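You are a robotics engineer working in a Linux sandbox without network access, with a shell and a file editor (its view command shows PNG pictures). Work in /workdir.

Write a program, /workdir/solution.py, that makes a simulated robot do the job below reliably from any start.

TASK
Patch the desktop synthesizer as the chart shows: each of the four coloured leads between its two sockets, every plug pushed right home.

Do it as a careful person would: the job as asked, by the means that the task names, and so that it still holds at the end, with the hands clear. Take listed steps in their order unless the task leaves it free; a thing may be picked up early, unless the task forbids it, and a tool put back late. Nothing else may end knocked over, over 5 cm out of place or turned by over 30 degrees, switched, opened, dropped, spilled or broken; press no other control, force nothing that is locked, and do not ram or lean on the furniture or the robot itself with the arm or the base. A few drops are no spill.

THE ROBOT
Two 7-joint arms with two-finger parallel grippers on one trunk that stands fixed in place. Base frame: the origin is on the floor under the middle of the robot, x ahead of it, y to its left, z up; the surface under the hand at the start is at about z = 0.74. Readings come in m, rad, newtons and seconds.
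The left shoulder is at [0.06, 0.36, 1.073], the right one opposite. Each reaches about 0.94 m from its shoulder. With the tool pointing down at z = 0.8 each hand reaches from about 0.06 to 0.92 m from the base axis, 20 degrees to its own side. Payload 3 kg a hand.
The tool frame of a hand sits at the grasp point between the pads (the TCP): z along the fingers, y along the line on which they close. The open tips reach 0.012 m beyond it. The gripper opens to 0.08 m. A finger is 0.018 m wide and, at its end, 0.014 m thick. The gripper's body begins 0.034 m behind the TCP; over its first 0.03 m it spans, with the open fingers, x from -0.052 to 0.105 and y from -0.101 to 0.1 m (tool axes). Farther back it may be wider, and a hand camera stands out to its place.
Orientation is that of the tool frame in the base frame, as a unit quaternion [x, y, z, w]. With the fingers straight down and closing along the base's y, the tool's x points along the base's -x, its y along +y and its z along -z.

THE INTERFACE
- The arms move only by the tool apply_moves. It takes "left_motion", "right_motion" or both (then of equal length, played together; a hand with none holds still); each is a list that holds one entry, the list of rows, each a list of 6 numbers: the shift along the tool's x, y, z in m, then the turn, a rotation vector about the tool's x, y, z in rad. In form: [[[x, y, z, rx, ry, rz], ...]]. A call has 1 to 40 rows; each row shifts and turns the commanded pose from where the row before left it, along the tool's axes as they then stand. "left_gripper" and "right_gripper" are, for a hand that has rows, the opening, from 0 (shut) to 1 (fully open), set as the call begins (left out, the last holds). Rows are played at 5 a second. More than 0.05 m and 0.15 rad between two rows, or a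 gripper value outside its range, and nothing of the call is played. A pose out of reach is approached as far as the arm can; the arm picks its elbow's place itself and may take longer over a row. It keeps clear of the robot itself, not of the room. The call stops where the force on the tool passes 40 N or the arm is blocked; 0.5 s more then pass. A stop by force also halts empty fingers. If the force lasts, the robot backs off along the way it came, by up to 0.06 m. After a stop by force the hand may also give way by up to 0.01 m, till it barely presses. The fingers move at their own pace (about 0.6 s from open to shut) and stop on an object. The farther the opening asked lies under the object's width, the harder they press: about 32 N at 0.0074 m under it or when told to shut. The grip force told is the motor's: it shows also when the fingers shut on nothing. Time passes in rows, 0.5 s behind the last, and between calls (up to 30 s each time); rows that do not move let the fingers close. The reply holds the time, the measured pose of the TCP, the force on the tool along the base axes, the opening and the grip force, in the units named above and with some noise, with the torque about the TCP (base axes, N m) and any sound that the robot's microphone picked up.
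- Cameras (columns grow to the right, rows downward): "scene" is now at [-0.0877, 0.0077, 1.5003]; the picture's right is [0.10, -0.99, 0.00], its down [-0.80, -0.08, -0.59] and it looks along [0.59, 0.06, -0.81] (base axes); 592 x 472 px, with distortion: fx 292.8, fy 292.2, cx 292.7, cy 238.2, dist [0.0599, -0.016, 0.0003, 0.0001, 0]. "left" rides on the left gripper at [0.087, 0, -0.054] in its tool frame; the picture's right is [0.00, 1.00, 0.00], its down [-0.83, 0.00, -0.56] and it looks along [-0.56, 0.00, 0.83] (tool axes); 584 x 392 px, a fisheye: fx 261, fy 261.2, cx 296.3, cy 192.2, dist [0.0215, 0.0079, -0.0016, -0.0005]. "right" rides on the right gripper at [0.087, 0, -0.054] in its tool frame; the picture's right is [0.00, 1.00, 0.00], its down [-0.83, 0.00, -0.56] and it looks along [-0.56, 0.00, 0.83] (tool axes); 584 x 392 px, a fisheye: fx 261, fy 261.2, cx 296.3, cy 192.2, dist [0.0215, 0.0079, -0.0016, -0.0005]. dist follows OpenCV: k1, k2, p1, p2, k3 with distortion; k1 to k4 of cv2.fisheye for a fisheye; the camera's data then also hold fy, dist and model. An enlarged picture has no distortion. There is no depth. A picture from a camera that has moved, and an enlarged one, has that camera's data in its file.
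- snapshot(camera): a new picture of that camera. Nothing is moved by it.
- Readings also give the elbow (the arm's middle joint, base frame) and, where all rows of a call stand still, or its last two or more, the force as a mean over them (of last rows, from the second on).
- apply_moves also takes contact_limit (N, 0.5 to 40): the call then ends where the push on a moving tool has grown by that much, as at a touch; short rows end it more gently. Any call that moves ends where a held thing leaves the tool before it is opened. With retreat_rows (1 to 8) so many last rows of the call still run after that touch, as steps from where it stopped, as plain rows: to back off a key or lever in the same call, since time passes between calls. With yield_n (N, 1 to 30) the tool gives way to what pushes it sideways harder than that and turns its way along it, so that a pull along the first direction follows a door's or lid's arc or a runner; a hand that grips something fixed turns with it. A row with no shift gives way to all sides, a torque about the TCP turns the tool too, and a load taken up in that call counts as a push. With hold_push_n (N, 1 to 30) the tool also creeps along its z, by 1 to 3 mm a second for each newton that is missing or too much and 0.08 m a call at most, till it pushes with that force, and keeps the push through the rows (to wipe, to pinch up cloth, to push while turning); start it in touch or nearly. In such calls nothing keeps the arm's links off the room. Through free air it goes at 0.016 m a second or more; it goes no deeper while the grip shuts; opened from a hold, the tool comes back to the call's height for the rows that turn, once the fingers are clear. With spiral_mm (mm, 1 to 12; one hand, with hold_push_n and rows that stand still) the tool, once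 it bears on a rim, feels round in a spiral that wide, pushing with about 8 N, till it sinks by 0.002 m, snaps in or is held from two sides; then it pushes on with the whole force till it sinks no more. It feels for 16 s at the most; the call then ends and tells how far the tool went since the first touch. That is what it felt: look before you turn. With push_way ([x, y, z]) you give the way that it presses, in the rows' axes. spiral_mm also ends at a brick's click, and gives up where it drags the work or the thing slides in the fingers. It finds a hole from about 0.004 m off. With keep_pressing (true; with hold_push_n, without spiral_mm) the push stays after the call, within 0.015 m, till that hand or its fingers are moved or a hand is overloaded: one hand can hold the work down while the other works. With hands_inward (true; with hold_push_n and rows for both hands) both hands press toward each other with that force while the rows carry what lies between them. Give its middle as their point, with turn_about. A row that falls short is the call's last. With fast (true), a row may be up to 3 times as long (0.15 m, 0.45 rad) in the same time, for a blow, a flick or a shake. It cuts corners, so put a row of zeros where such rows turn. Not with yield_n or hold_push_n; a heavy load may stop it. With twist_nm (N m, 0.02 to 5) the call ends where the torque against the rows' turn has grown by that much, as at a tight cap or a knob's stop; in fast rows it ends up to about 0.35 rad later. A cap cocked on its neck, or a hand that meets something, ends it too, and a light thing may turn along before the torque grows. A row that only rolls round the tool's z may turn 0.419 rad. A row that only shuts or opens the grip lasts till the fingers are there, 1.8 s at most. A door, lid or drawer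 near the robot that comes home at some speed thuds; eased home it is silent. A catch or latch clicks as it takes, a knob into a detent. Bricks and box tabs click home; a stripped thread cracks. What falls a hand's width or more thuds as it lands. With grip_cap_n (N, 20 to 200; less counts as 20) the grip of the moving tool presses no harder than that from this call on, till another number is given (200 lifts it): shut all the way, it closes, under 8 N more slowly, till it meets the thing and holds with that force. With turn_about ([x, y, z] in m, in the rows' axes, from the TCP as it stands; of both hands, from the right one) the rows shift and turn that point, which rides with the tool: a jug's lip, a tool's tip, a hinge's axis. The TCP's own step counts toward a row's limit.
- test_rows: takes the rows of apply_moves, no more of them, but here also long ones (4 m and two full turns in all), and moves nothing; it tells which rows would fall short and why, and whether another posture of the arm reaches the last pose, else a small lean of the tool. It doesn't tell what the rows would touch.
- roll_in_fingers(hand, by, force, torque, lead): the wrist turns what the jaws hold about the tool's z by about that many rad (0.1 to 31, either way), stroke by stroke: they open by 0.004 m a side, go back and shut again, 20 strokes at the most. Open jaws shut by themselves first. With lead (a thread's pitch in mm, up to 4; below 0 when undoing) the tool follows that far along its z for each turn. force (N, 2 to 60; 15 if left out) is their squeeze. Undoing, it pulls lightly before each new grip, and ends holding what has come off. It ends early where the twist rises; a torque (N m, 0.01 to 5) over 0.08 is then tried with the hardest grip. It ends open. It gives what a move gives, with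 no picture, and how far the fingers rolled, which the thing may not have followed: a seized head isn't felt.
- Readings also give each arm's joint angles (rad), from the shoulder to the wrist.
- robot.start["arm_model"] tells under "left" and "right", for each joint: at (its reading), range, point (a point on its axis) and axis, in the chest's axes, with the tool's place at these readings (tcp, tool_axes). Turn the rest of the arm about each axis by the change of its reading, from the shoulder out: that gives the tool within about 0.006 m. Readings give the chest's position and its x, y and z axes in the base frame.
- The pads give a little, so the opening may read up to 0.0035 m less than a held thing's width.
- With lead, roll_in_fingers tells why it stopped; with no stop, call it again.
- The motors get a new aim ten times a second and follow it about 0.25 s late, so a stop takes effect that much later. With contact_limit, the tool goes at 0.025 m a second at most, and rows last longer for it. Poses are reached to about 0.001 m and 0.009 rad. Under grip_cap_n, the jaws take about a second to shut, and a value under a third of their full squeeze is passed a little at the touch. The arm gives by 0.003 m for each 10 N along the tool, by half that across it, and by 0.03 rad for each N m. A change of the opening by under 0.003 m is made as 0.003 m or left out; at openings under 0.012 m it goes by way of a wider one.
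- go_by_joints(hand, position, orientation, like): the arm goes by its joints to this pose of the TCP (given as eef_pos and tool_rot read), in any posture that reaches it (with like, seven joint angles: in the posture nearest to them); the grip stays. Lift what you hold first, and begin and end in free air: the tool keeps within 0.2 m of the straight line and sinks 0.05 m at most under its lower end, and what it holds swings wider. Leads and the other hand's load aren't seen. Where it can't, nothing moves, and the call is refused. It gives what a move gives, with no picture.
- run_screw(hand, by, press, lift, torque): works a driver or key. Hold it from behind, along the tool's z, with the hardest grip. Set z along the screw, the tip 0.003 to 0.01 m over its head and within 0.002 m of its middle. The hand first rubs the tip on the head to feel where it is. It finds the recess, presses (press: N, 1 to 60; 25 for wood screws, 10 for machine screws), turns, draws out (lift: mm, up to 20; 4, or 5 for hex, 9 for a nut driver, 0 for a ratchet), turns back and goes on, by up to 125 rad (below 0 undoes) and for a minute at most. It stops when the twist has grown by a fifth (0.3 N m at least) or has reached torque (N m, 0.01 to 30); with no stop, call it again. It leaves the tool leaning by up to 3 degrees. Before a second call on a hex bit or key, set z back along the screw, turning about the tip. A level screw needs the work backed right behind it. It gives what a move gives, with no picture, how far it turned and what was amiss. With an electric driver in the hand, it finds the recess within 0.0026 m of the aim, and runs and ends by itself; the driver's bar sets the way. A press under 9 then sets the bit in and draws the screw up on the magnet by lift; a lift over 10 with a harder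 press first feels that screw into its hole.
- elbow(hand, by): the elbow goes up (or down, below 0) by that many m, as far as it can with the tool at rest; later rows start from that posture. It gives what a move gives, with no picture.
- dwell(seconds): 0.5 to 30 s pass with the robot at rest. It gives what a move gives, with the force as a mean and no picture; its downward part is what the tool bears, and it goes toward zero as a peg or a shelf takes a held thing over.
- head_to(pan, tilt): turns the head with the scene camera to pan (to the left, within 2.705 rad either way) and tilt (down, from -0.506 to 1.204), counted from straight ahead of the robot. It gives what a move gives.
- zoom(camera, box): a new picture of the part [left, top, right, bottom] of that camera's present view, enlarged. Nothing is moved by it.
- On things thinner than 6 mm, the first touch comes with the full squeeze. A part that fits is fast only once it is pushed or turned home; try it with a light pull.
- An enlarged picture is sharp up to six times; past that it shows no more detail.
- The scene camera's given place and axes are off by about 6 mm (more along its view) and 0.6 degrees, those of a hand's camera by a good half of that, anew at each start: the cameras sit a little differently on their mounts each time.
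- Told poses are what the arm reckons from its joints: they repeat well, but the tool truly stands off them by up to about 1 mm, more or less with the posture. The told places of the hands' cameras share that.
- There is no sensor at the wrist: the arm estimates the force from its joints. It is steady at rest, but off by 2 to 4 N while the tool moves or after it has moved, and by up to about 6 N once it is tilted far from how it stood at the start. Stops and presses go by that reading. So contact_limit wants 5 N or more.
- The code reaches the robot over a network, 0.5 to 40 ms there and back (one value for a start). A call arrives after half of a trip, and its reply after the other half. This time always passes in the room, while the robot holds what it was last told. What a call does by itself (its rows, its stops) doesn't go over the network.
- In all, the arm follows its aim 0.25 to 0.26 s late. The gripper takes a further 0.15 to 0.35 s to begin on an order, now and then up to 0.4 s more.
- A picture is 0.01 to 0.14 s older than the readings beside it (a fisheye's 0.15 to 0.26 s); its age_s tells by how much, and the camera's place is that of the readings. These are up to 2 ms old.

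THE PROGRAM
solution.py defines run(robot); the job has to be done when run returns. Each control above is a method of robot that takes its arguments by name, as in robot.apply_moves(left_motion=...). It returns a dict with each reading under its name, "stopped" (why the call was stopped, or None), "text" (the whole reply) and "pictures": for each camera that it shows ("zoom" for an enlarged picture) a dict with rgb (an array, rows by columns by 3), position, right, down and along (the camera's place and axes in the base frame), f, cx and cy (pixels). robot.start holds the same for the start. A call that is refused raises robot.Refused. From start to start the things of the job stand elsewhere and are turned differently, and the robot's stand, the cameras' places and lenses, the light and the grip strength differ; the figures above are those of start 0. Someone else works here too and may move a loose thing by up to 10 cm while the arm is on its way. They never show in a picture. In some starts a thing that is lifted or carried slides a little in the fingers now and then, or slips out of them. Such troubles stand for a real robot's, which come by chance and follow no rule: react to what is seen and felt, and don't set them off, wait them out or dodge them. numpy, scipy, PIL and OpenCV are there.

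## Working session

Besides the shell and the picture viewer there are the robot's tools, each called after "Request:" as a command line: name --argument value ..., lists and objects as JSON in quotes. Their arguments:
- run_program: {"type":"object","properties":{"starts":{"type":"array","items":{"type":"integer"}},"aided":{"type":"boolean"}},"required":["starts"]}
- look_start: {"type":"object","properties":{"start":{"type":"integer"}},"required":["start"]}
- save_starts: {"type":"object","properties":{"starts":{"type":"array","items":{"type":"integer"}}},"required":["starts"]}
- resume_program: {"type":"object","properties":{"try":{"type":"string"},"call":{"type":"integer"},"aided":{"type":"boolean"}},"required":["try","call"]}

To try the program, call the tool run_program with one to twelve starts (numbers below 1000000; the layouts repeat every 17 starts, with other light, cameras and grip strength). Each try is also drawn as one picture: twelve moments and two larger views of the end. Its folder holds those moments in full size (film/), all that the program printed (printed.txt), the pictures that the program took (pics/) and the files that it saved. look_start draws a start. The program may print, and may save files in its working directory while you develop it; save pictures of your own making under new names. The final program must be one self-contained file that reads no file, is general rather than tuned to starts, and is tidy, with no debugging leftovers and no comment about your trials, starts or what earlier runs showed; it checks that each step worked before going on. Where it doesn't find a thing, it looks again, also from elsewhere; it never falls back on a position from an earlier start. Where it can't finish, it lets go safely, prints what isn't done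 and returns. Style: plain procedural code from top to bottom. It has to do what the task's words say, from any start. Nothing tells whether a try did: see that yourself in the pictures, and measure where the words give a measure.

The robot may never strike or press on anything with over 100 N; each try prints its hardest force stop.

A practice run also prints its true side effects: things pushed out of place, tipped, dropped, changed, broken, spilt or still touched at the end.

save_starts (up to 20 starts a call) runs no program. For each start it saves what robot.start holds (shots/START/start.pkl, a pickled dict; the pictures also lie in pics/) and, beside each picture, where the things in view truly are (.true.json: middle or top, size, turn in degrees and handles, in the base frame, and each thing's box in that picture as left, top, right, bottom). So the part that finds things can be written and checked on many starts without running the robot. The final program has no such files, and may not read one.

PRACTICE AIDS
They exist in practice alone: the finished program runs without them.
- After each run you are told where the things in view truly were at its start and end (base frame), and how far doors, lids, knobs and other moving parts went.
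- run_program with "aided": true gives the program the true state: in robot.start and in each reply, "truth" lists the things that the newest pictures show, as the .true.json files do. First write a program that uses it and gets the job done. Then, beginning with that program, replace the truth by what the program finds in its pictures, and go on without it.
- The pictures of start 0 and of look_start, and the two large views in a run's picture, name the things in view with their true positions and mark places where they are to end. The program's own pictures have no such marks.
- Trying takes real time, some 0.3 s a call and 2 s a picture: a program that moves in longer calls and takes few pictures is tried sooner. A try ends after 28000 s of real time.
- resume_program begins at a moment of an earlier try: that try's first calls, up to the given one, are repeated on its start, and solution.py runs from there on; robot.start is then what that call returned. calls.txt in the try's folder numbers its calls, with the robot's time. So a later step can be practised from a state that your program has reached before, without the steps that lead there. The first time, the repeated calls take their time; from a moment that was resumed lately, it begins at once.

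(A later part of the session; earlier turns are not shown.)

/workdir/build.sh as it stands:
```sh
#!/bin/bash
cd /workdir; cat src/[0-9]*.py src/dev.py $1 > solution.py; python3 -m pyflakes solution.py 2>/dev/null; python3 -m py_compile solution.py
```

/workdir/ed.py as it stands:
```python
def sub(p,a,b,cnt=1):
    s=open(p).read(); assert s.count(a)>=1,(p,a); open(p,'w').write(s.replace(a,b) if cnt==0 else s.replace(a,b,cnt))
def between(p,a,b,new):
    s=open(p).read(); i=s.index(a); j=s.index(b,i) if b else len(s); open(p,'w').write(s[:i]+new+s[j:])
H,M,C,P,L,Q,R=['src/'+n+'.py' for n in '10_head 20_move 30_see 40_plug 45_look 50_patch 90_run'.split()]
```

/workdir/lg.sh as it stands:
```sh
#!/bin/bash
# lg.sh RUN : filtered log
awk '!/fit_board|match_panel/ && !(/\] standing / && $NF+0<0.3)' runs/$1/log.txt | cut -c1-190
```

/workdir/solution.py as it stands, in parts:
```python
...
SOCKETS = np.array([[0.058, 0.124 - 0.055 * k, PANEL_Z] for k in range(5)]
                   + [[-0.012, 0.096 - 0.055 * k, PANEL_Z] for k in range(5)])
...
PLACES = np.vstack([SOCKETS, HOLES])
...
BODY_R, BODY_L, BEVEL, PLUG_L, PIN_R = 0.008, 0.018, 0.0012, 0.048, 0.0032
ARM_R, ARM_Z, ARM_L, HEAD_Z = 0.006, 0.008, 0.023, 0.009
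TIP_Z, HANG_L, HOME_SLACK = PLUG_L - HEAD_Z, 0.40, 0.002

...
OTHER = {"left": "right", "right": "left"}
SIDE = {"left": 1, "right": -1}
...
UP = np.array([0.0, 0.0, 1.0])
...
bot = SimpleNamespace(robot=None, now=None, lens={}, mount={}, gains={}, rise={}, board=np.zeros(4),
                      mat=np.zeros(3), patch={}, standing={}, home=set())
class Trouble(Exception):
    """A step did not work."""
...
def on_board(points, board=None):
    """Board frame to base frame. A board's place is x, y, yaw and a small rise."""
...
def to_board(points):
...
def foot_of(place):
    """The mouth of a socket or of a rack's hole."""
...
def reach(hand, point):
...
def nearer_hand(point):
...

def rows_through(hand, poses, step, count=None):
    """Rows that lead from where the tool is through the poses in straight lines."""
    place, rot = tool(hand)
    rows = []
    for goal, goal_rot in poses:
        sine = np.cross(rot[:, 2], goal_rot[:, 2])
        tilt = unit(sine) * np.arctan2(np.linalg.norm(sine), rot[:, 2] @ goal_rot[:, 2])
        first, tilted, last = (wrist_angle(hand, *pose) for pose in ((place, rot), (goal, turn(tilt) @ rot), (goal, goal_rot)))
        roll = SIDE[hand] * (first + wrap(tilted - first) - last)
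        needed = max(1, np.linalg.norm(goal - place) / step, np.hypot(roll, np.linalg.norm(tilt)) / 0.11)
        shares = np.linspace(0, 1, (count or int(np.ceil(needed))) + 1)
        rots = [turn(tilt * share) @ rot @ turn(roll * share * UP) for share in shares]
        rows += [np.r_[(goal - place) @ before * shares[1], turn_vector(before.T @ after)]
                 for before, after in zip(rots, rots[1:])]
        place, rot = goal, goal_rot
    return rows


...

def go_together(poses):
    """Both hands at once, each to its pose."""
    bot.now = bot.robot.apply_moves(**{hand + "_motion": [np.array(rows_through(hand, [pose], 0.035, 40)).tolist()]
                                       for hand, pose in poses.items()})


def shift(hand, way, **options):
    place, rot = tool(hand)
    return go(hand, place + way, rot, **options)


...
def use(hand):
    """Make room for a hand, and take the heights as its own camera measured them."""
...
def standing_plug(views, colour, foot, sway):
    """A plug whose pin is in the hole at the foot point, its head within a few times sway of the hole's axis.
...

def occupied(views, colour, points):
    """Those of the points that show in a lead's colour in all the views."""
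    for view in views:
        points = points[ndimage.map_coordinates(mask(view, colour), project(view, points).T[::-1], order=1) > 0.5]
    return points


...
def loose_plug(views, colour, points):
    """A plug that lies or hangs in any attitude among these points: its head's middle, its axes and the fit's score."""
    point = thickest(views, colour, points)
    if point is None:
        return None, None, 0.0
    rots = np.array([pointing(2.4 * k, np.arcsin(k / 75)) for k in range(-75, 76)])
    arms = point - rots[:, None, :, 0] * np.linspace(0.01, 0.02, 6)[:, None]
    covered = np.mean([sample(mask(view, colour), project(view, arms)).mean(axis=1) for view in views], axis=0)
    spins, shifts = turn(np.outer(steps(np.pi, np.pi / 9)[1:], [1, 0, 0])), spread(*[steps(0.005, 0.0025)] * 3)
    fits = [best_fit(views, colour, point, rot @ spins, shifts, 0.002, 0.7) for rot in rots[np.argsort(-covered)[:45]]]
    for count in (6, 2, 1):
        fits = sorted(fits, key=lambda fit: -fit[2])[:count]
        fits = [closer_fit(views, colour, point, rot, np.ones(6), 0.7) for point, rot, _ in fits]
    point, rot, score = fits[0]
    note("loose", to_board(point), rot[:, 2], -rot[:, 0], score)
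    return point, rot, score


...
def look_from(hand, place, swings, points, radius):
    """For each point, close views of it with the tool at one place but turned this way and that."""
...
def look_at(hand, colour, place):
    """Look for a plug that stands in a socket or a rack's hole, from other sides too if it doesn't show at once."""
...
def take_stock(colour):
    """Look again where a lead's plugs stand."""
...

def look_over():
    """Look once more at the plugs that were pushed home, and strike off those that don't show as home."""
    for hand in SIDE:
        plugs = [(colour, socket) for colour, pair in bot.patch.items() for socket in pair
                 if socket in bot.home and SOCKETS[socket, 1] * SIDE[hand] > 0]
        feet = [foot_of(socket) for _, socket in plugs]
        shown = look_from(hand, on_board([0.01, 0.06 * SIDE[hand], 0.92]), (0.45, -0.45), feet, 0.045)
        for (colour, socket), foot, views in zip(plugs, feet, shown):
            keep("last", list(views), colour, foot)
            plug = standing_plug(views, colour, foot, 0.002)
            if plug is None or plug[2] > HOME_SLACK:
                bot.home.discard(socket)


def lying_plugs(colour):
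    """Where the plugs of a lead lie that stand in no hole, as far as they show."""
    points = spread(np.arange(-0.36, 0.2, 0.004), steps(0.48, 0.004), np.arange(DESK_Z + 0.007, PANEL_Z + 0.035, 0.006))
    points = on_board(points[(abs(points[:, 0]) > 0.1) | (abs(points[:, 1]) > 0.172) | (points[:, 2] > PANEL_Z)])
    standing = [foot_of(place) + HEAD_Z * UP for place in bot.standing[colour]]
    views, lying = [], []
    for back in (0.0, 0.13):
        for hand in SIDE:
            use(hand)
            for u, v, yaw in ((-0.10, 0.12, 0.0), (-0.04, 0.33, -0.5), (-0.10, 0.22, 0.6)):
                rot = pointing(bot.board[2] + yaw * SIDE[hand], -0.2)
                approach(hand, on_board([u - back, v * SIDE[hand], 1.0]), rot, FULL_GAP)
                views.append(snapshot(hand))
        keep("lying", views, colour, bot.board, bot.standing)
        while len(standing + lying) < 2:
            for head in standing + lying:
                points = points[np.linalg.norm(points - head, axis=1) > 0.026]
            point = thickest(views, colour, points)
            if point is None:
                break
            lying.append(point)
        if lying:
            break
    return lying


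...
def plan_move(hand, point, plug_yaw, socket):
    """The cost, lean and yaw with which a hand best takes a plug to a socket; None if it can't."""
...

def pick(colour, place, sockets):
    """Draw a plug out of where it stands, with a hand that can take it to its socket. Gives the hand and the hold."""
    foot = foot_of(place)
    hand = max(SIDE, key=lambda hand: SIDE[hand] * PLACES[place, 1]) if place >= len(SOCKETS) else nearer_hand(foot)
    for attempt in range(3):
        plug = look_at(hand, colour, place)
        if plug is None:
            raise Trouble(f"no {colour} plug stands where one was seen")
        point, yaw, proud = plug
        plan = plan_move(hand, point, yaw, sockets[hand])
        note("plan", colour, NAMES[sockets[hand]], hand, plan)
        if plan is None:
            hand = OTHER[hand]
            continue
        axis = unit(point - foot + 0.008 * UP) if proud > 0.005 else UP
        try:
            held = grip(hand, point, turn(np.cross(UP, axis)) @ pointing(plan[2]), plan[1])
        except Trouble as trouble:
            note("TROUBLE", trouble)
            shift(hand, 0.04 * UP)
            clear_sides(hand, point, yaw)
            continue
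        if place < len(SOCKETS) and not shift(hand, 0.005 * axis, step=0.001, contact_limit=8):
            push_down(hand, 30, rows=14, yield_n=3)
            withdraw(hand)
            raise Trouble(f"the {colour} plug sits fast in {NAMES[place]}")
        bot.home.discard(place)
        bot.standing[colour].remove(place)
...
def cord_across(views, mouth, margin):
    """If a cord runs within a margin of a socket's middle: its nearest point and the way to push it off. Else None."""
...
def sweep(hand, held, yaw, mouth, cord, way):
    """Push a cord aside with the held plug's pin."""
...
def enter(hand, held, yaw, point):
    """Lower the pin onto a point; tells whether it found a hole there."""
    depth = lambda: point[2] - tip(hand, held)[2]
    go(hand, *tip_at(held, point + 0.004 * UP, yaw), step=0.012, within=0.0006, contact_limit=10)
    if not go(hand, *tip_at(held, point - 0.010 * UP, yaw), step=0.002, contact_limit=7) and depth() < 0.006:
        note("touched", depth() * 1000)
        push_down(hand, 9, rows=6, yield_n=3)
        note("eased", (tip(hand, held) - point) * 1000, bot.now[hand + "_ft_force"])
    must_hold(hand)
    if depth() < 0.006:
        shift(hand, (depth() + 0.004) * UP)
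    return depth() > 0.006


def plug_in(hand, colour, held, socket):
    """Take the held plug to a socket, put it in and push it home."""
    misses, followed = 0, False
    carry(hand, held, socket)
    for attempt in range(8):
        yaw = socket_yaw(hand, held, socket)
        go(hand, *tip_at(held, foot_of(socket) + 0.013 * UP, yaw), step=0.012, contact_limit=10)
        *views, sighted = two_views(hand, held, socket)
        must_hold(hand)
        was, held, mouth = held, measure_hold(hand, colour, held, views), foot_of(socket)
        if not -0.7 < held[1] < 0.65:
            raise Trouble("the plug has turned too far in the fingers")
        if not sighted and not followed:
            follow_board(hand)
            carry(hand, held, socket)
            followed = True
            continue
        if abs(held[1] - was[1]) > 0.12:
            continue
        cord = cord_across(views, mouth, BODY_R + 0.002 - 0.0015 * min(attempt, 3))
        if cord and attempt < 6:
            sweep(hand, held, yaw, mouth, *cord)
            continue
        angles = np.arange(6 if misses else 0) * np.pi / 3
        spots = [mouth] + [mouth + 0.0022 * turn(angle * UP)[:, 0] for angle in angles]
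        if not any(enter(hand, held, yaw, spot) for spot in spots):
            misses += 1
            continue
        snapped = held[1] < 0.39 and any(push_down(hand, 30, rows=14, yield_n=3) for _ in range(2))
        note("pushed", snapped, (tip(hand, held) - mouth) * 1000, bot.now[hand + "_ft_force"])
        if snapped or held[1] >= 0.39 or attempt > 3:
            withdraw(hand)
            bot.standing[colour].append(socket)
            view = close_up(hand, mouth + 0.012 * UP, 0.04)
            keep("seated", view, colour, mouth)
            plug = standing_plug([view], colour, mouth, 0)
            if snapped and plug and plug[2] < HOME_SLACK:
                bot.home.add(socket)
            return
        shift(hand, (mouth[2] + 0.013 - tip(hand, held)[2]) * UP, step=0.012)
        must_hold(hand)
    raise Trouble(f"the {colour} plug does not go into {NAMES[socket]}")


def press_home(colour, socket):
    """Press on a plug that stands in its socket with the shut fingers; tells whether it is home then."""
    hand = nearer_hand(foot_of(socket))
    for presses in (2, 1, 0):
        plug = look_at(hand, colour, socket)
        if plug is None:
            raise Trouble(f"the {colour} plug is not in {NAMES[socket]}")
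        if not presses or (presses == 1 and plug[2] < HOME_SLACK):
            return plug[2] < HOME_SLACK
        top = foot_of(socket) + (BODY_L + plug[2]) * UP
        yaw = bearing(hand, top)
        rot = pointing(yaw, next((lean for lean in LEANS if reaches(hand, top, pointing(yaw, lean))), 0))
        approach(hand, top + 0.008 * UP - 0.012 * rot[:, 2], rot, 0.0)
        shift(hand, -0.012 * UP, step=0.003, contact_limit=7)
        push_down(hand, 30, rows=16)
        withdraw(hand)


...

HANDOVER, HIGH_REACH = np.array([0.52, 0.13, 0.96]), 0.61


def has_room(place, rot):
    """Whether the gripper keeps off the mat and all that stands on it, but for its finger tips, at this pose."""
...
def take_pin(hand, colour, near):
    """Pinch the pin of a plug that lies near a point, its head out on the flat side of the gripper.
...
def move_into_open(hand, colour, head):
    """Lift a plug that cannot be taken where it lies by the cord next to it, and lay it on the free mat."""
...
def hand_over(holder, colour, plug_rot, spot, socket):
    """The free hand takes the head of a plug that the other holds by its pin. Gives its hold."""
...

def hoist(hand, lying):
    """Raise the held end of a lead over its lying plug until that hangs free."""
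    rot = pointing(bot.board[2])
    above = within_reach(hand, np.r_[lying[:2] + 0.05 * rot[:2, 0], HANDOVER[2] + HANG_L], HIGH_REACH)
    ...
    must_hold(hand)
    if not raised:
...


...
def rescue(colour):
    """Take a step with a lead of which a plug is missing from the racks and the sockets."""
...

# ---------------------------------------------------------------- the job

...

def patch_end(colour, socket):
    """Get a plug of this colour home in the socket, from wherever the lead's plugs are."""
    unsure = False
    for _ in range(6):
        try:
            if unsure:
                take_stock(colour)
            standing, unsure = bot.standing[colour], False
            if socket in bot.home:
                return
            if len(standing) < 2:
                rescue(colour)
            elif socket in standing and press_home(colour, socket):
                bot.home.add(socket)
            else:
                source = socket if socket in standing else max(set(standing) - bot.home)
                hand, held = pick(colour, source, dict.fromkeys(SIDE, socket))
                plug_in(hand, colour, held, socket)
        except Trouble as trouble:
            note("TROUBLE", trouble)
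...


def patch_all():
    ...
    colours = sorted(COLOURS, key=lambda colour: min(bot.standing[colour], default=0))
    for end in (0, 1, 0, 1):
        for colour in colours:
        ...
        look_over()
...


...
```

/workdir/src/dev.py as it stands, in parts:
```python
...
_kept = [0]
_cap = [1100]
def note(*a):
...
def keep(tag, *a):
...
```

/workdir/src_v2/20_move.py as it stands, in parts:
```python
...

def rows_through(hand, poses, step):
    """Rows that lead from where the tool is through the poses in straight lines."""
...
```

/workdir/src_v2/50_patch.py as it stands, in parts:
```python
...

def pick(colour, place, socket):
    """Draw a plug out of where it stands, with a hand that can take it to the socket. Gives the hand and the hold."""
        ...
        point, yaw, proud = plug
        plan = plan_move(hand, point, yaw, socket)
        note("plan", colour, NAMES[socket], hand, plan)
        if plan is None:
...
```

```bash
cd /workdir; for s in 23 24 26 27 29 42 48; do echo "== $s"; grep -E "TROUBLE|cord|touched|pushed False|looked over|pinch|stock|offered|loose" runs/036_start$s/log.txt | cut -c1-130; done
```

```text
== 23
[323] looked over {3, 4}
[397] looked over {3, 4}
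== 24
[325] looked over {8, 4}
[397] looked over {3, 4}
== 26
[96] TROUBLE the plug slipped out of the right hand
[129] stock yellow [11, 13] {0}
[140] TROUBLE the plug slipped out of the right hand
[172] stock yellow [11] {0}
[199] TROUBLE something is in the way of the fingers
[227] loose [-0.158 -0.214  0.944] [-0.99  -0.127  0.066] [0.046 0.156 0.987] 0.929
[239] loose [-0.2   -0.207  0.972] [0.022 0.33  0.944] [ 0.243  0.914 -0.325] 0.754
[251] loose [-0.198 -0.211  0.962] [ 0.01  -0.184  0.983] [0.103 0.978 0.182] 0.885
[252] TROUBLE the left hand did not get where it was sent
[265] loose [-0.199 -0.201  0.946] [-0.199  0.968  0.151] [-0.126 -0.178  0.976] 0.925
[277] loose [-0.194 -0.21   0.958] [-0.336 -0.831  0.444] [0.15  0.418 0.896] 0.796
[278] TROUBLE the left hand did not get where it was sent
[291] loose [-0.2   -0.206  0.96 ] [ 0.298 -0.933  0.202] [-0.044  0.198  0.979] 0.804
[318] TROUBLE the plug slipped out of the left hand
[350] stock yellow [7] {0, 7}
[378] loose [-0.002 -0.054  0.812] [ 0.636 -0.768 -0.067] [ 0.758  0.639 -0.131] 1.373
[380] pinch [ 0.018 -0.079  0.817] 2.263 [-0.106  0.128 -0.986] [-0.136 -0.614 -0.234]
[382] pinched 0.005
[392] offered plug [-0.13  -0.016  0.931] [ 0.088 -0.829 -0.552] [ 0.978  0.177 -0.11 ] 0.778
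[601] looked over {0, 2}
[673] looked over set()
== 27
[332] looked over {8, 3, 4, 7}
[446] looked over {8, 3, 4, 7}
== 29
[325] looked over {8, 3, 4, 7}
[431] looked over {8, 3, 4, 7}
== 42
[112] TROUBLE the plug slipped out of the right hand
[144] stock yellow [13] {0}
[186] loose [-0.169 -0.167  0.951] [-0.393  0.762 -0.515] [-0.421  0.349  0.837] 0.974
[198] loose [-0.21  -0.162  0.96 ] [-0.06 -0.84 -0.54] [-0.129 -0.53   0.838] 0.949
[261] cord [ 2.1 -4.8  0. ] [ 0.526 -0.851 -0.   ] 5
[438] looked over {4}
[493] looked over {4}
== 48
[128] loose [-0.164 -0.063  0.955] [-0.381  0.712 -0.59 ] [-0.161  0.577  0.801] 0.956
[140] loose [-0.205 -0.06   0.958] [ 0.001 -0.781 -0.625] [-0.153 -0.618  0.771] 0.86
[194] TROUBLE the plug slipped out of the left hand
[226] stock blue [14, 16] {0, 3, 7}
[251] touched -0.131
[261] cord [-1.833 -4.833  0.   ] [ 0.88  -0.474  0.   ] 9
[274] cord [-1.773 -5.182  0.   ] [ 0.905 -0.425  0.   ] 11
[287] cord [ 0.6 -2.4  0. ] [ 0.928 -0.372 -0.   ] 10
[298] cord [-1.333 -5.     0.   ] [ 0.896 -0.445  0.   ] 9
[310] cord [1.5   2.471 0.   ] [ 0.908 -0.419 -0.   ] 17
[321] cord [2.062 1.969 0.   ] [ 0.92  -0.392 -0.   ] 16
[323] touched -0.372
[328] touched -0.372
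[334] touched -0.272
[339] touched 0.024
[346] pushed False [-2.803  0.009 -8.84 ] [-2.4, 1.6, 4.5]
[521] looked over {3}
[576] looked over set()
```

```bash
cd /workdir; python3 show.py 036_start26 hanging 9 0.3 0:6; cp m.png m1.png; ls runs/036_start48 | grep side | tr '\n' ' '; python3 show.py 036_start48 side 8 0.33 4:13
```

```text
k076_side.pkl k154_side.pkl k174_side.pkl k247_side.pkl k261_side.pkl k274_side.pkl k287_side.pkl k298_side.pkl k310_side.pkl k321_side.pkl k386_side.pkl k415_side.pkl k445_side.pkl k473_side.pkl 
```

View /workdir/m1.png

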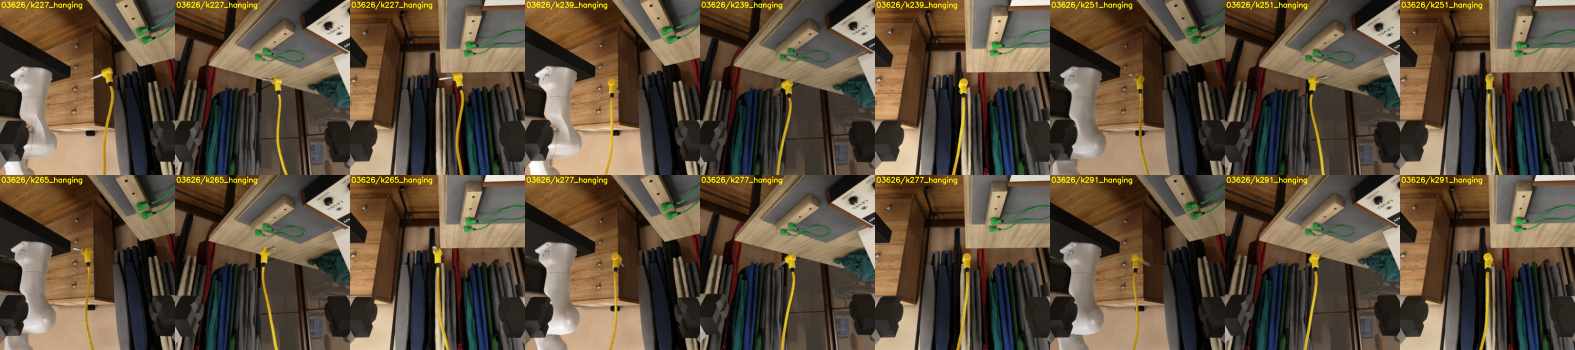

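View /workdir/m.png

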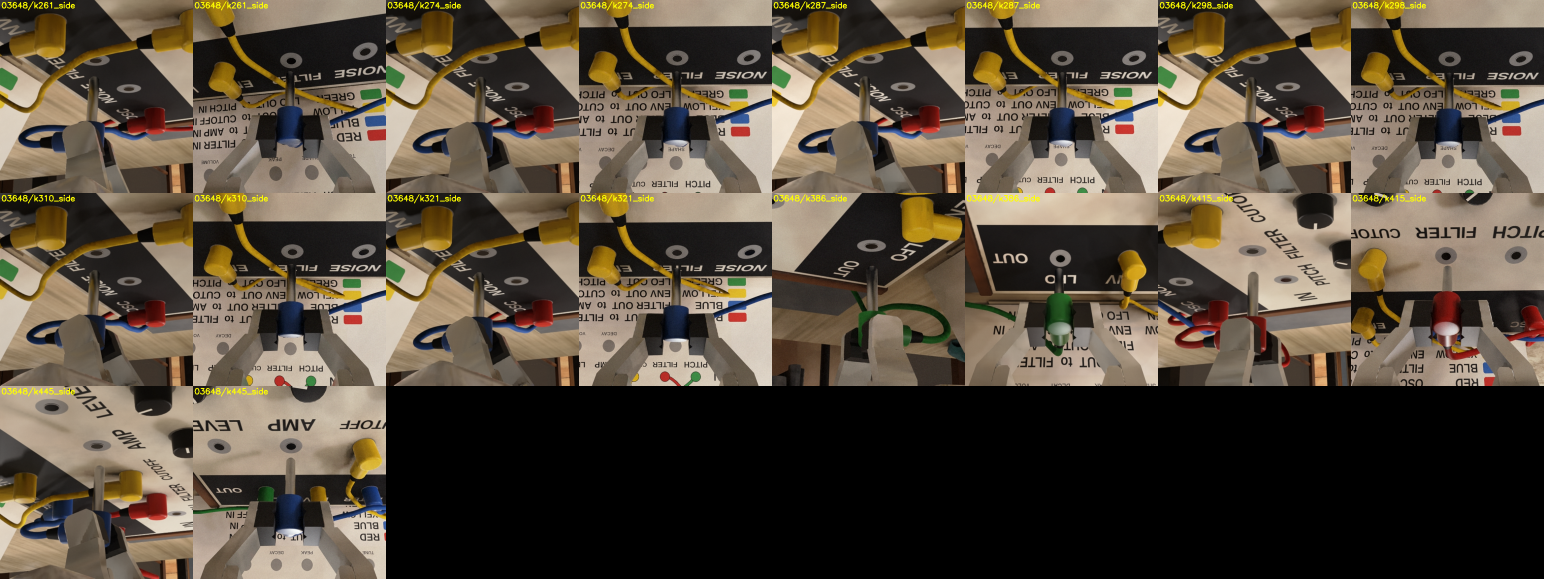

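```bash
cd /workdir; ./lg.sh 036_start48 | awk -F'[][]' '$2>=226 && $2<=372' | cut -c1-120; echo; ./lg.sh 036_start26 | awk -F'[][]' '$2>=172 && $2<=320' | grep -v thickest| cut -c1-120;  sed -n '246,256p' runs/036_start48/trace.txt | cut -c1-200
```

```text
[226] stock blue [14, 16] {0, 3, 7}
[233] standing blue [-0.581 -0.817 -2.   ] -0.018 0.96
[233] plan blue FILTER OUT left (0.262, 0.262, -0.018)
[247] fit [ 2.729 -0.483 -1.518] -1.004 0.977
[247] fit [ 2.729 -0.483 -1.518] -1.004 0.977
[251] touched -0.131
[252] eased [-0.356  0.053 -5.267] [-5.9, 0.9, 2.2]
[261] fit [-1.051 -0.001  0.252] 3.591 1.11
[261] cord [-1.833 -4.833  0.   ] [ 0.88  -0.474  0.   ] 9
[274] fit [ 0.751  0.017 -0.5  ] 1.0 0.952
[274] fit [ 0.751  0.017 -0.5  ] 1.0 0.952
[274] cord [-1.773 -5.182  0.   ] [ 0.905 -0.425  0.   ] 11
[287] fit [ 0.221 -0.284  0.478] 0.0 0.962
[287] fit [ 0.221 -0.284  0.478] 0.0 0.962
[287] cord [ 0.6 -2.4  0. ] [ 0.928 -0.372 -0.   ] 10
[298] fit [-0.374  0.017 -0.558] 2.005 1.001
[298] cord [-1.333 -5.     0.   ] [ 0.896 -0.445  0.   ] 9
[310] fit [-0.284  0.25   1.519] 3.008 0.943
[310] fit [-0.284  0.25   1.519] 3.008 0.943
[310] cord [1.5   2.471 0.   ] [ 0.908 -0.419 -0.   ] 17
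[321] fit [-0.782 -0.    -0.519] 3.581 0.951
[321] fit [-0.782 -0.    -0.519] 3.581 0.951
[321] cord [2.062 1.969 0.   ] [ 0.92  -0.392 -0.   ] 16
[323] touched -0.372
[324] eased [ 0.094 -0.09   0.272] [-3.4, 2.3, 8.1]
[328] touched -0.372
[329] eased [ 0.782 -0.628  0.376] [-4.2, 4.3, 10.0]
[334] touched -0.272
[335] eased [-0.317  0.149  0.276] [-2.9, 3.3, 8.6]
[339] touched 0.024
[340] eased [ 0.276 -0.862 -0.218] [-2.3, 0.7, 8.0]
[346] pushed False [-2.803  0.009 -8.84 ] [-2.4, 1.6, 4.5]
[349] standing blue [ 0.   0.  20.5] 0.489 0.958
[356] standing blue [-0.654  1.633 21.5  ] 0.471 0.9
[367] standing blue [-1.567  2.25   0.5  ] 0.524 0.972

[172] stock yellow [11] {0}
[197] standing yellow [-0.25  0.5   0.25] 0.018 0.76
[197] plan yellow CUTOFF IN right (0.0, 0.0, 0.018)
[199] TROUBLE something is in the way of the fingers
[210] standing yellow [ 1.   0.5 -2. ] -0.0 0.818
[210] plan yellow CUTOFF IN right (0.0, 0.0, 0.0)
[227] loose [-0.158 -0.214  0.944] [-0.99  -0.127  0.066] [0.046 0.156 0.987] 0.929
[239] loose [-0.2   -0.207  0.972] [0.022 0.33  0.944] [ 0.243  0.914 -0.325] 0.754
[251] loose [-0.198 -0.211  0.962] [ 0.01  -0.184  0.983] [0.103 0.978 0.182] 0.885
[252] TROUBLE the left hand did not get where it was sent
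[265] loose [-0.199 -0.201  0.946] [-0.199  0.968  0.151] [-0.126 -0.178  0.976] 0.925
[277] loose [-0.194 -0.21   0.958] [-0.336 -0.831  0.444] [0.15  0.418 0.896] 0.796
[278] TROUBLE the left hand did not get where it was sent
[291] loose [-0.2   -0.206  0.96 ] [ 0.298 -0.933  0.202] [-0.044  0.198  0.979] 0.804
[307] fit [ 0.958  1.396 -1.499] 1.986 1.021
[312] pushed True [  0.067   0.622 -29.641] [-1.7, 1.6, 29.5]
[316] standing yellow [0. 0. 0.] -0.018 0.833
[318] TROUBLE the plug slipped out of the left hand
246 dwell
247 zoom
248 left n=1 {'contact_limit': 10} -> t=421.9 [0.7849, -0.0568, 0.8536] F=[-1.8, 0.5, 3.2] T=[0.06, 0.02, -0.08] gap=0.015 q=[0.599, 1.176, -0.115, 0.822, -0.03, 0.937, 0.581]  
249 left n=1 {'contact_limit': 10} -> t=422.6 [0.7848, -0.0575, 0.8515] F=[-2.1, 1.3, 2.7] T=[0.01, 0.0, -0.22] gap=0.015 q=[0.6, 1.183, -0.119, 0.813, -0.03, 0.942, 0.592]  
250 left n=1 {'contact_limit': 10} -> t=423.3 [0.7852, -0.0566, 0.853] F=[-2.5, 0.1, 2.5] T=[0.11, -0.06, -0.13] gap=0.015 q=[0.599, 1.176, -0.115, 0.822, -0.03, 0.939, 0.583]  
251 left n=8 {'contact_limit': 7} -> t=425.0 [0.7846, -0.0565, 0.8489] F=[-2.7, 1.2, 2.1] T=[-0.1, -0.01, -0.19] gap=0.015 q=[0.599, 1.183, -0.115, 0.82, -0.031, 0.934, 0.583]  stopped in row 6 (left 
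252 left n=6 {'hold_push_n': 9, 'push_way': [0.24206766673160596, -0.001740372751477369, 0.9702578089486331], 'yield_n': 3} -> t=426.9 [0.7847, -0.0569, 0.8435] F=[-5.9, 0.9, 2.2] T=[0.03, -0.06, -0.2
253 left n=1 {} -> t=427.6 [0.7846, -0.0562, 0.8531] F=[-2.7, 1.7, 2.5] T=[-0.09, -0.16, -0.19] gap=0.015 q=[0.599, 1.173, -0.115, 0.827, -0.031, 0.937, 0.583]  
254 left n=2 {'contact_limit': 10} -> t=428.5 [0.7851, -0.0579, 0.8619] F=[-2.3, 2.6, 1.8] T=[-0.08, -0.2, -0.18] gap=0.015 q=[0.571, 1.141, -0.066, 0.864, -0.037, 0.913, 0.401]  
255 dwell
256 snapshot
```

```bash
cd /workdir; rm -rf src_v5; cp -r src src_v5; cat > e.py <<'EOF'
from ed import *
between(Q,'def hoist(','# ---------------------------------------------------------------- the job','''def rescue(colour, socket):
    """Take a step with a plug that stands nowhere: one hand lifts it by its pin, and the other plugs it in.

    If its pin cannot be got at, it is only moved.
    """
    lying, standing = lying_plugs(colour), bot.standing[colour]
    if not lying:
        raise Trouble(f"a {colour} plug is nowhere to be seen")
    for place, foot in enumerate(map(foot_of, range(len(PLACES)))):
        if any(np.linalg.norm(head - foot - HEAD_Z * UP) < 0.014 for head in lying):
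            if look_at(nearer_hand(foot), colour, place):
                standing.append(place)
                return
    other_end = foot_of(standing[0]) if standing else lying[0]
    spot = on_board([-0.13, np.clip(to_board(other_end)[1], -0.13, 0.13), 0.93])
    for head in lying:
        holder = min(SIDE, key=lambda hand: max(reach(hand, head), reach(OTHER[hand], foot_of(socket)) - 0.05))
        rot = take_pin(holder, colour, head)
        if rot is not None:
            held = hand_over(holder, colour, rot, spot, socket)
            use(OTHER[holder])
            plug_in(OTHER[holder], colour, held, socket)
            return
    move_into_open(nearer_hand((lying[0] + 2 * other_end) / 3), colour, lying[0])


''')
sub(Q,"HANDOVER, HIGH_REACH = np.array([0.52, 0.13, 0.96]), 0.61\n\n\n","")
sub(H,"TIP_Z, HANG_L, HOME_SLACK = PLUG_L - HEAD_Z, 0.40, 0.002","TIP_Z, HOME_SLACK = PLUG_L - HEAD_Z, 0.002")
between(M,"def go_together","def shift(","")
sub(M,"def rows_through(hand, poses, step, count=None):","def rows_through(hand, poses, step):")
sub(M,"(count or int(np.ceil(needed))) + 1","int(np.ceil(needed)) + 1")
between(Q,"def patch_end","        except Trouble as trouble:\n            note(\"TROUBLE\", trouble)\n            unsure",'''def patch_end(colour, socket):
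    """Get a plug of this colour home in the socket, from wherever the lead's plugs are."""
    unsure = False
    for _ in range(8):
        try:
            if unsure:
                take_stock(colour)
            if socket in bot.home:
                return
            standing, unsure = bot.standing[colour], False
            source = socket if socket in standing else max(set(standing) - set(bot.patch[colour]), default=None)
            if source is None:
                rescue(colour, socket)
            elif source == socket and press_home(colour, socket):
                bot.home.add(socket)
            else:
                hand, held = pick(colour, source, socket)
                plug_in(hand, colour, held, socket)
''')
sub(Q,"def pick(colour, place, sockets):","def pick(colour, place, socket):")
sub(Q,"plan_move(hand, point, yaw, sockets[hand])","plan_move(hand, point, yaw, socket)")
sub(Q,"NAMES[sockets[hand]], hand, plan","NAMES[socket], hand, plan")
# entering and sweeping
sub(Q,"""    if depth() < 0.006:
        shift(hand, (depth() + 0.004) * UP)
    return depth() > 0.006""","""    if depth() < 0.004:
        shift(hand, (depth() + 0.004) * UP)
    return depth() > 0.004""")
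sub(Q,"misses, followed = 0, False","misses, sweeps, followed = 0, 0, False")
sub(Q,"""        cord = cord_across(views, mouth, BODY_R + 0.002 - 0.0015 * min(attempt, 3))
        if cord and attempt < 6:
            sweep(hand, held, yaw, mouth, *cord)
            continue
""","""        cord = cord_across(views, mouth, BODY_R + 0.002 - 0.003 * sweeps)
        if cord and sweeps < 2:
            sweep(hand, held, yaw, mouth, *cord)
            sweeps += 1
            continue
        sweeps = 0
""")
between(L,"def look_over","def lying_plugs",'''def look_over():
    """Look once more at the plugs that were pushed home, closely if in doubt; strike off those that are not home."""
    for hand in SIDE:
        plugs = [(colour, socket) for colour, pair in bot.patch.items() for socket in pair
                 if socket in bot.home and SOCKETS[socket, 1] * SIDE[hand] > 0]
        feet = [foot_of(socket) for _, socket in plugs]
        shown = look_from(hand, on_board([0.01, 0.06 * SIDE[hand], 0.92]), (0.45, -0.45), feet, 0.045)
        for (colour, socket), foot, views in zip(plugs, feet, shown):
            keep("last", list(views), colour, foot)
            if not (is_home(standing_plug(views, colour, foot, 0.002)) or is_home(look_at(hand, colour, socket))):
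                bot.home.discard(socket)


''')
sub(P,"def occupied(",'''def is_home(plug):
    return plug is not None and plug[2] < HOME_SLACK


def occupied(''')
sub(Q,"""            plug = standing_plug([view], colour, mouth, 0)
            if snapped and plug and plug[2] < HOME_SLACK:""","""            if snapped and is_home(standing_plug([view], colour, mouth, 0)):""")
sub(Q,"""        if not presses or (presses == 1 and plug[2] < HOME_SLACK):
            return plug[2] < HOME_SLACK""","""        if not presses or (presses == 1 and is_home(plug)):
            return is_home(plug)""")
sub(P,"A plug that lies or hangs in any attitude","A plug that lies in any attitude")
sub(R,"for end in (0, 1, 0, 1):","for end in (0, 1, 0, 1):")
sub('src/dev.py',"_cap = [1100]","_cap = [1300]")
EOF
python3 e.py; ./build.sh; wc -l solution.py
```

```text
1325 solution.py
```

Request:
run_program --starts '[25,31,26,59]'

```text
start 25: the program crashed; ended at 2065 s after 1300 calls; force stops 2, the hardest at 41 N; side effects: none; picture: runs/037_start25/film.png
truly, at the start (base frame, m): red angled lead middle [0.734, 0.288, 0.766]; red angled plug middle [0.622, 0.31, 0.779], turned -89.0 degrees; red angled plug middle [0.623, 0.262, 0.779], turned -89.0 degrees; blue angled lead middle [0.732, 0.384, 0.766]; blue angled plug middle [0.62, 0.406, 0.779], turned -89.0 degrees; blue angled plug middle [0.621, 0.358, 0.779], turned -89.0 degrees; yellow angled lead middle [0.741, -0.215, 0.76]; yellow angled plug middle [0.638, -0.171, 0.759], turned 94.0 degrees; yellow angled plug middle [0.633, -0.236, 0.779], turned -89.0 degrees; green angled lead middle [0.745, -0.306, 0.766]; green angled plug middle [0.634, -0.284, 0.779], turned -89.0 degrees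; green angled plug middle [0.635, -0.332, 0.779], turned -89.0 degrees; desktop synthesizer middle [0.726, 0.039, 0.782], turned -89.0 degrees; patching board middle [0.716, 0.039, 0.762], turned -89.0 degrees
truly, at the end (base frame, m): red angled lead middle [0.789, 0.156, 0.83]; red angled plug middle [0.791, 0.163, 0.797], turned -86.0 degrees; red angled plug middle [0.719, 0.081, 0.797], turned -88.0 degrees; blue angled lead middle [0.788, 0.083, 0.822]; blue angled plug middle [0.789, 0.054, 0.797], turned -83.0 degrees; blue angled plug middle [0.717, -0.03, 0.797], turned -92.0 degrees; yellow angled lead middle [0.745, 0.02, 0.809]; yellow angled plug middle [0.718, 0.023, 0.799], turned -105.0 degrees; yellow angled plug middle [0.786, -0.009, 0.797], turned -124.0 degrees; green angled lead middle [0.809, -0.012, 0.811]; green angled plug middle [0.72, 0.134, 0.797], turned -98.0 degrees; green angled plug middle [0.786, -0.056, 0.797], turned -83.0 degrees; desktop synthesizer middle [0.719, 0.04, 0.782], turned -91.0 degrees; patching board middle [0.716, 0.039, 0.762], turned -89.0 degrees; patch chart middle [1.019, 0.093, 0.872], turned -87.0 degrees; order slip middle [0.82, 0.83, 0.88], its own corners [[0.715, 0.904, 0.88], [0.715, 0.756, 0.88], [0.925, 0.756, 0.88], [0.925, 0.904, 0.88]], 99% lying open
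Traceback (most recent call last):
  File "solution.py", line 1302, in run
    _run(_Rec(robot))
    ~~~~^^^^^^^^^^^^^
  File "solution.py", line 1251, in run
    patch_all()
    ~~~~~~~~~^^
  File "solution.py", line 1228, in patch_all
    look_over()
    ~~~~~~~~~^^
  File "solution.py", line 718, in look_over
    shown = look_from(hand, on_board([0.01, 0.06 * SIDE[hand], 0.92]), (0.45, -0.45), feet, 0.045)
  File "solution.py", line 671, in look_from
    views.append([close_up(hand, point, radius) for point in points])
                  ~~~~~~~~^^^^^^^^^^^^^^^^^^^^^
  File "solution.py", line 297, in close_up
    settle()
    ~~~~~~^^
  File "solution.py", line 264, in settle
    bot.now = bot.robot.dwell(seconds=0.6)
              ~~~~~~~~~~~~~~~^^^^^^^^^^^^^
  File "solution.py", line 1286, in call
    if _count[0] > _cap[0]: raise SystemError("call cap")
                            ^^^^^^^^^^^^^^^^^^^^^^^^^^^^^
SystemError: call cap

start 31: the program crashed; ended at 2277 s after 1300 calls; force stops 1, the hardest at 40 N; side effects: none; picture: runs/037_start31/film.png
truly, at the start (base frame, m): red angled lead middle [0.737, 0.178, 0.766]; red angled plug middle [0.626, 0.201, 0.779], turned -90.0 degrees; red angled plug middle [0.626, 0.154, 0.779], turned -90.0 degrees; blue angled lead middle [0.736, 0.274, 0.766]; blue angled plug middle [0.625, 0.297, 0.779], turned -90.0 degrees; blue angled plug middle [0.625, 0.25, 0.779], turned -90.0 degrees; yellow angled lead middle [0.732, -0.326, 0.76]; yellow angled plug middle [0.638, -0.267, 0.759], turned 87.0 degrees; yellow angled plug middle [0.629, -0.344, 0.779], turned -90.0 degrees; green angled lead middle [0.74, -0.416, 0.766]; green angled plug middle [0.629, -0.392, 0.779],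 turned -90.0 degrees; green angled plug middle [0.629, -0.44, 0.779], turned -90.0 degrees; desktop synthesizer middle [0.726, -0.071, 0.782], turned -90.0 degrees; patching board middle [0.716, -0.071, 0.762], turned -90.0 degrees
truly, at the end (base frame, m): red angled lead middle [0.794, 0.049, 0.827]; red angled plug middle [0.792, 0.055, 0.797], turned -88.0 degrees; red angled plug middle [0.721, -0.028, 0.797], turned -92.0 degrees; blue angled lead middle [0.792, -0.023, 0.822]; blue angled plug middle [0.791, -0.055, 0.797], turned -91.0 degrees; blue angled plug middle [0.72, -0.137, 0.797], turned -86.0 degrees; yellow angled lead middle [0.752, 0.023, 0.806]; yellow angled plug middle [0.73, 0.149, 0.772], turned -89.0 degrees; yellow angled plug middle [0.789, -0.115, 0.797], turned -117.0 degrees; green angled lead middle [0.756, -0.099, 0.816]; green angled plug middle [0.722, 0.027, 0.797], turned -92.0 degrees; green angled plug middle [0.786, -0.156, 0.797], turned -41.0 degrees; desktop synthesizer middle [0.721, -0.068, 0.782], turned -91.0 degrees; patching board middle [0.716, -0.071, 0.762], turned -90.0 degrees; order slip middle [0.82, 0.73, 0.88], its own corners [[0.715, 0.804, 0.88], [0.715, 0.656, 0.88], [0.925, 0.656, 0.88], [0.925, 0.804, 0.88]], 99% lying open
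Traceback (most recent call last):
  File "solution.py", line 1302, in run
    _run(_Rec(robot))
    ~~~~^^^^^^^^^^^^^
  File "solution.py", line 1251, in run
    patch_all()
    ~~~~~~~~~^^
  File "solution.py", line 1225, in patch_all
    patch_end(colour, bot.patch[colour][end])
    ~~~~~~~~~^^^^^^^^^^^^^^^^^^^^^^^^^^^^^^^^
  File "solution.py", line 1205, in patch_end
    rescue(colour, socket)
    ~~~~~~^^^^^^^^^^^^^^^^
  File "solution.py", line 1163, in rescue
    lying, standing = lying_plugs(colour), bot.standing[colour]
                      ~~~~~~~~~~~^^^^^^^^
  File "solution.py", line 737, in lying_plugs
    views.append(snapshot(hand))
                 ~~~~~~~~^^^^^^
  File "solution.py", line 275, in snapshot
    settle()
    ~~~~~~^^
  File "solution.py", line 264, in settle
    bot.now = bot.robot.dwell(seconds=0.6)
              ~~~~~~~~~~~~~~~^^^^^^^^^^^^^
  File "solution.py", line 1286, in call
    if _count[0] > _cap[0]: raise SystemError("call cap")
                            ^^^^^^^^^^^^^^^^^^^^^^^^^^^^^
SystemError: call cap

start 26: the program ran to its end; ended at 468 s after 325 calls; force stops 1, the hardest at 40 N; side effects: none; picture: runs/037_start26/film.png
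truly, at the start (base frame, m): red angled lead middle [0.729, 0.326, 0.766]; red angled plug middle [0.618, 0.35, 0.779], turned -90.0 degrees; red angled plug middle [0.618, 0.302, 0.779], turned -90.0 degrees; blue angled lead middle [0.728, 0.423, 0.766]; blue angled plug middle [0.617, 0.446, 0.779], turned -90.0 degrees; blue angled plug middle [0.617, 0.398, 0.779], turned -90.0 degrees; yellow angled lead middle [0.732, -0.172, 0.766]; yellow angled plug middle [0.621, -0.148, 0.779], turned -90.0 degrees; yellow angled plug middle [0.621, -0.196, 0.779], turned -90.0 degrees; green angled lead middle [0.732, -0.268, 0.766]; green angled plug middle [0.621, -0.244, 0.779], turned -90.0 degrees; green angled plug middle [0.621, -0.292, 0.779], turned -90.0 degrees; desktop synthesizer middle [0.718, 0.077, 0.782], turned -90.0 degrees; patching board middle [0.708, 0.077, 0.762], turned -90.0 degrees
truly, at the end (base frame, m): red angled lead middle [0.783, 0.195, 0.833]; red angled plug middle [0.787, 0.202, 0.797], turned -85.0 degrees; red angled plug middle [0.717, 0.118, 0.797], turned -90.0 degrees; blue angled lead middle [0.784, 0.122, 0.821]; blue angled plug middle [0.787, 0.093, 0.797], turned -85.0 degrees; blue angled plug middle [0.718, 0.008, 0.797], turned -92.0 degrees; yellow angled lead middle [0.812, -0.017, 0.819]; yellow angled plug middle [0.717, 0.063, 0.797], turned -93.0 degrees; yellow angled plug middle [0.787, 0.036, 0.797], turned -93.0 degrees; green angled lead middle [0.801, 0.034, 0.815]; green angled plug middle [0.716, 0.177, 0.797], turned -73.0 degrees; green angled plug middle [0.788, -0.018, 0.797], turned -85.0 degrees; order slip middle [0.82, 0.83, 0.88], its own corners [[0.715, 0.904, 0.88], [0.715, 0.756,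 0.88], [0.925, 0.756, 0.88], [0.925, 0.904, 0.88]], 99% lying open
Patched.

start 59: the program crashed; ended at 2043 s after 1300 calls; force stops 0; side effects: none; picture: runs/037_start59/film.png
truly, at the start (base frame, m): red angled lead middle [0.734, 0.288, 0.766]; red angled plug middle [0.622, 0.31, 0.779], turned -89.0 degrees; red angled plug middle [0.623, 0.262, 0.779], turned -89.0 degrees; blue angled lead middle [0.732, 0.384, 0.766]; blue angled plug middle [0.621, 0.406, 0.779], turned -89.0 degrees; blue angled plug middle [0.622, 0.358, 0.779], turned -89.0 degrees; yellow angled lead middle [0.741, -0.216, 0.76]; yellow angled plug middle [0.638, -0.171, 0.759], turned 94.0 degrees; yellow angled plug middle [0.633, -0.236, 0.779], turned -89.0 degrees; green angled lead middle [0.745, -0.306, 0.766]; green angled plug middle [0.634, -0.284, 0.779], turned -89.0 degrees; green angled plug middle [0.635, -0.332, 0.779], turned -89.0 degrees; desktop synthesizer middle [0.726, 0.039, 0.782], turned -89.0 degrees; patching board middle [0.716, 0.038, 0.762], turned -89.0 degrees
truly, at the end (base frame, m): red angled lead middle [0.772, 0.179, 0.816]; red angled plug middle [0.793, 0.163, 0.797], turned -92.0 degrees; red angled plug middle [0.725, 0.08, 0.797], turned -87.0 degrees; blue angled lead middle [0.829, 0.071, 0.795]; blue angled plug middle [0.795, 0.056, 0.797], turned -80.0 degrees; blue angled plug middle [0.727, -0.03, 0.797], turned -85.0 degrees; yellow angled lead middle [0.805, -0.108, 0.787]; yellow angled plug middle [0.654, -0.145, 0.78], turned 102.0 degrees; yellow angled plug middle [0.796, -0.002, 0.797], turned -91.0 degrees; green angled lead middle [0.813, -0.015, 0.816]; green angled plug middle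 [0.724, 0.134, 0.797], turned -90.0 degrees; green angled plug middle [0.797, -0.057, 0.797], turned -94.0 degrees; order slip middle [0.82, 0.83, 0.88], its own corners [[0.715, 0.904, 0.88], [0.715, 0.756, 0.88], [0.925, 0.756, 0.88], [0.925, 0.904, 0.88]], 99% lying open
Traceback (most recent call last):
  File "solution.py", line 1302, in run
    _run(_Rec(robot))
    ~~~~^^^^^^^^^^^^^
  File "solution.py", line 1251, in run
    patch_all()
    ~~~~~~~~~^^
  File "solution.py", line 1225, in patch_all
    patch_end(colour, bot.patch[colour][end])
    ~~~~~~~~~^^^^^^^^^^^^^^^^^^^^^^^^^^^^^^^^
  File "solution.py", line 1199, in patch_end
    take_stock(colour)
    ~~~~~~~~~~^^^^^^^^
  File "solution.py", line 702, in take_stock
    follow_board(nearer_hand(bot.board))
    ~~~~~~~~~~~~^^^^^^^^^^^^^^^^^^^^^^^^
  File "solution.py", line 460, in follow_board
    approach(hand, within_reach(hand, on_board([-back, 0.05 * SIDE[hand], 0.98]), 0.75), pointing(bot.board[2]))
    ~~~~~~~~^^^^^^^^^^^^^^^^^^^^^^^^^^^^^^^^^^^^^^^^^^^^^^^^^^^^^^^^^^^^^^^^^^^^^^^^^^^^^^^^^^^^^^^^^^^^^^^^^^^^
  File "solution.py", line 231, in approach
    if not travel(hand, [(over(here), here_rot), (over(place), rot), (place, rot)], opening=opening):
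           ~~~~~~^^^^^^^^^^^^^^^^^^^^^^^^^^^^^^^^^^^^^^^^^^^^^^^^^^^^^^^^^^^^^^^^^^^^^^^^^^^^^^^^^^^
  File "solution.py", line 191, in travel
    if not play(hand, rows_through(hand, poses, step), opening, **options):
           ~~~~^^^^^^^^^^^^^^^^^^^^^^^^^^^^^^^^^^^^^^^^^^^^^^^^^^^^^^^^^^^
  File "solution.py", line 163, in play
    bot.now = bot.robot.apply_moves(**options)
              ~~~~~~~~~~~~~~~~~~~~~^^^^^^^^^^^
  File "solution.py", line 1286, in call
    if _count[0] > _cap[0]: raise SystemError("call cap")
                            ^^^^^^^^^^^^^^^^^^^^^^^^^^^^^
SystemError: call cap
```

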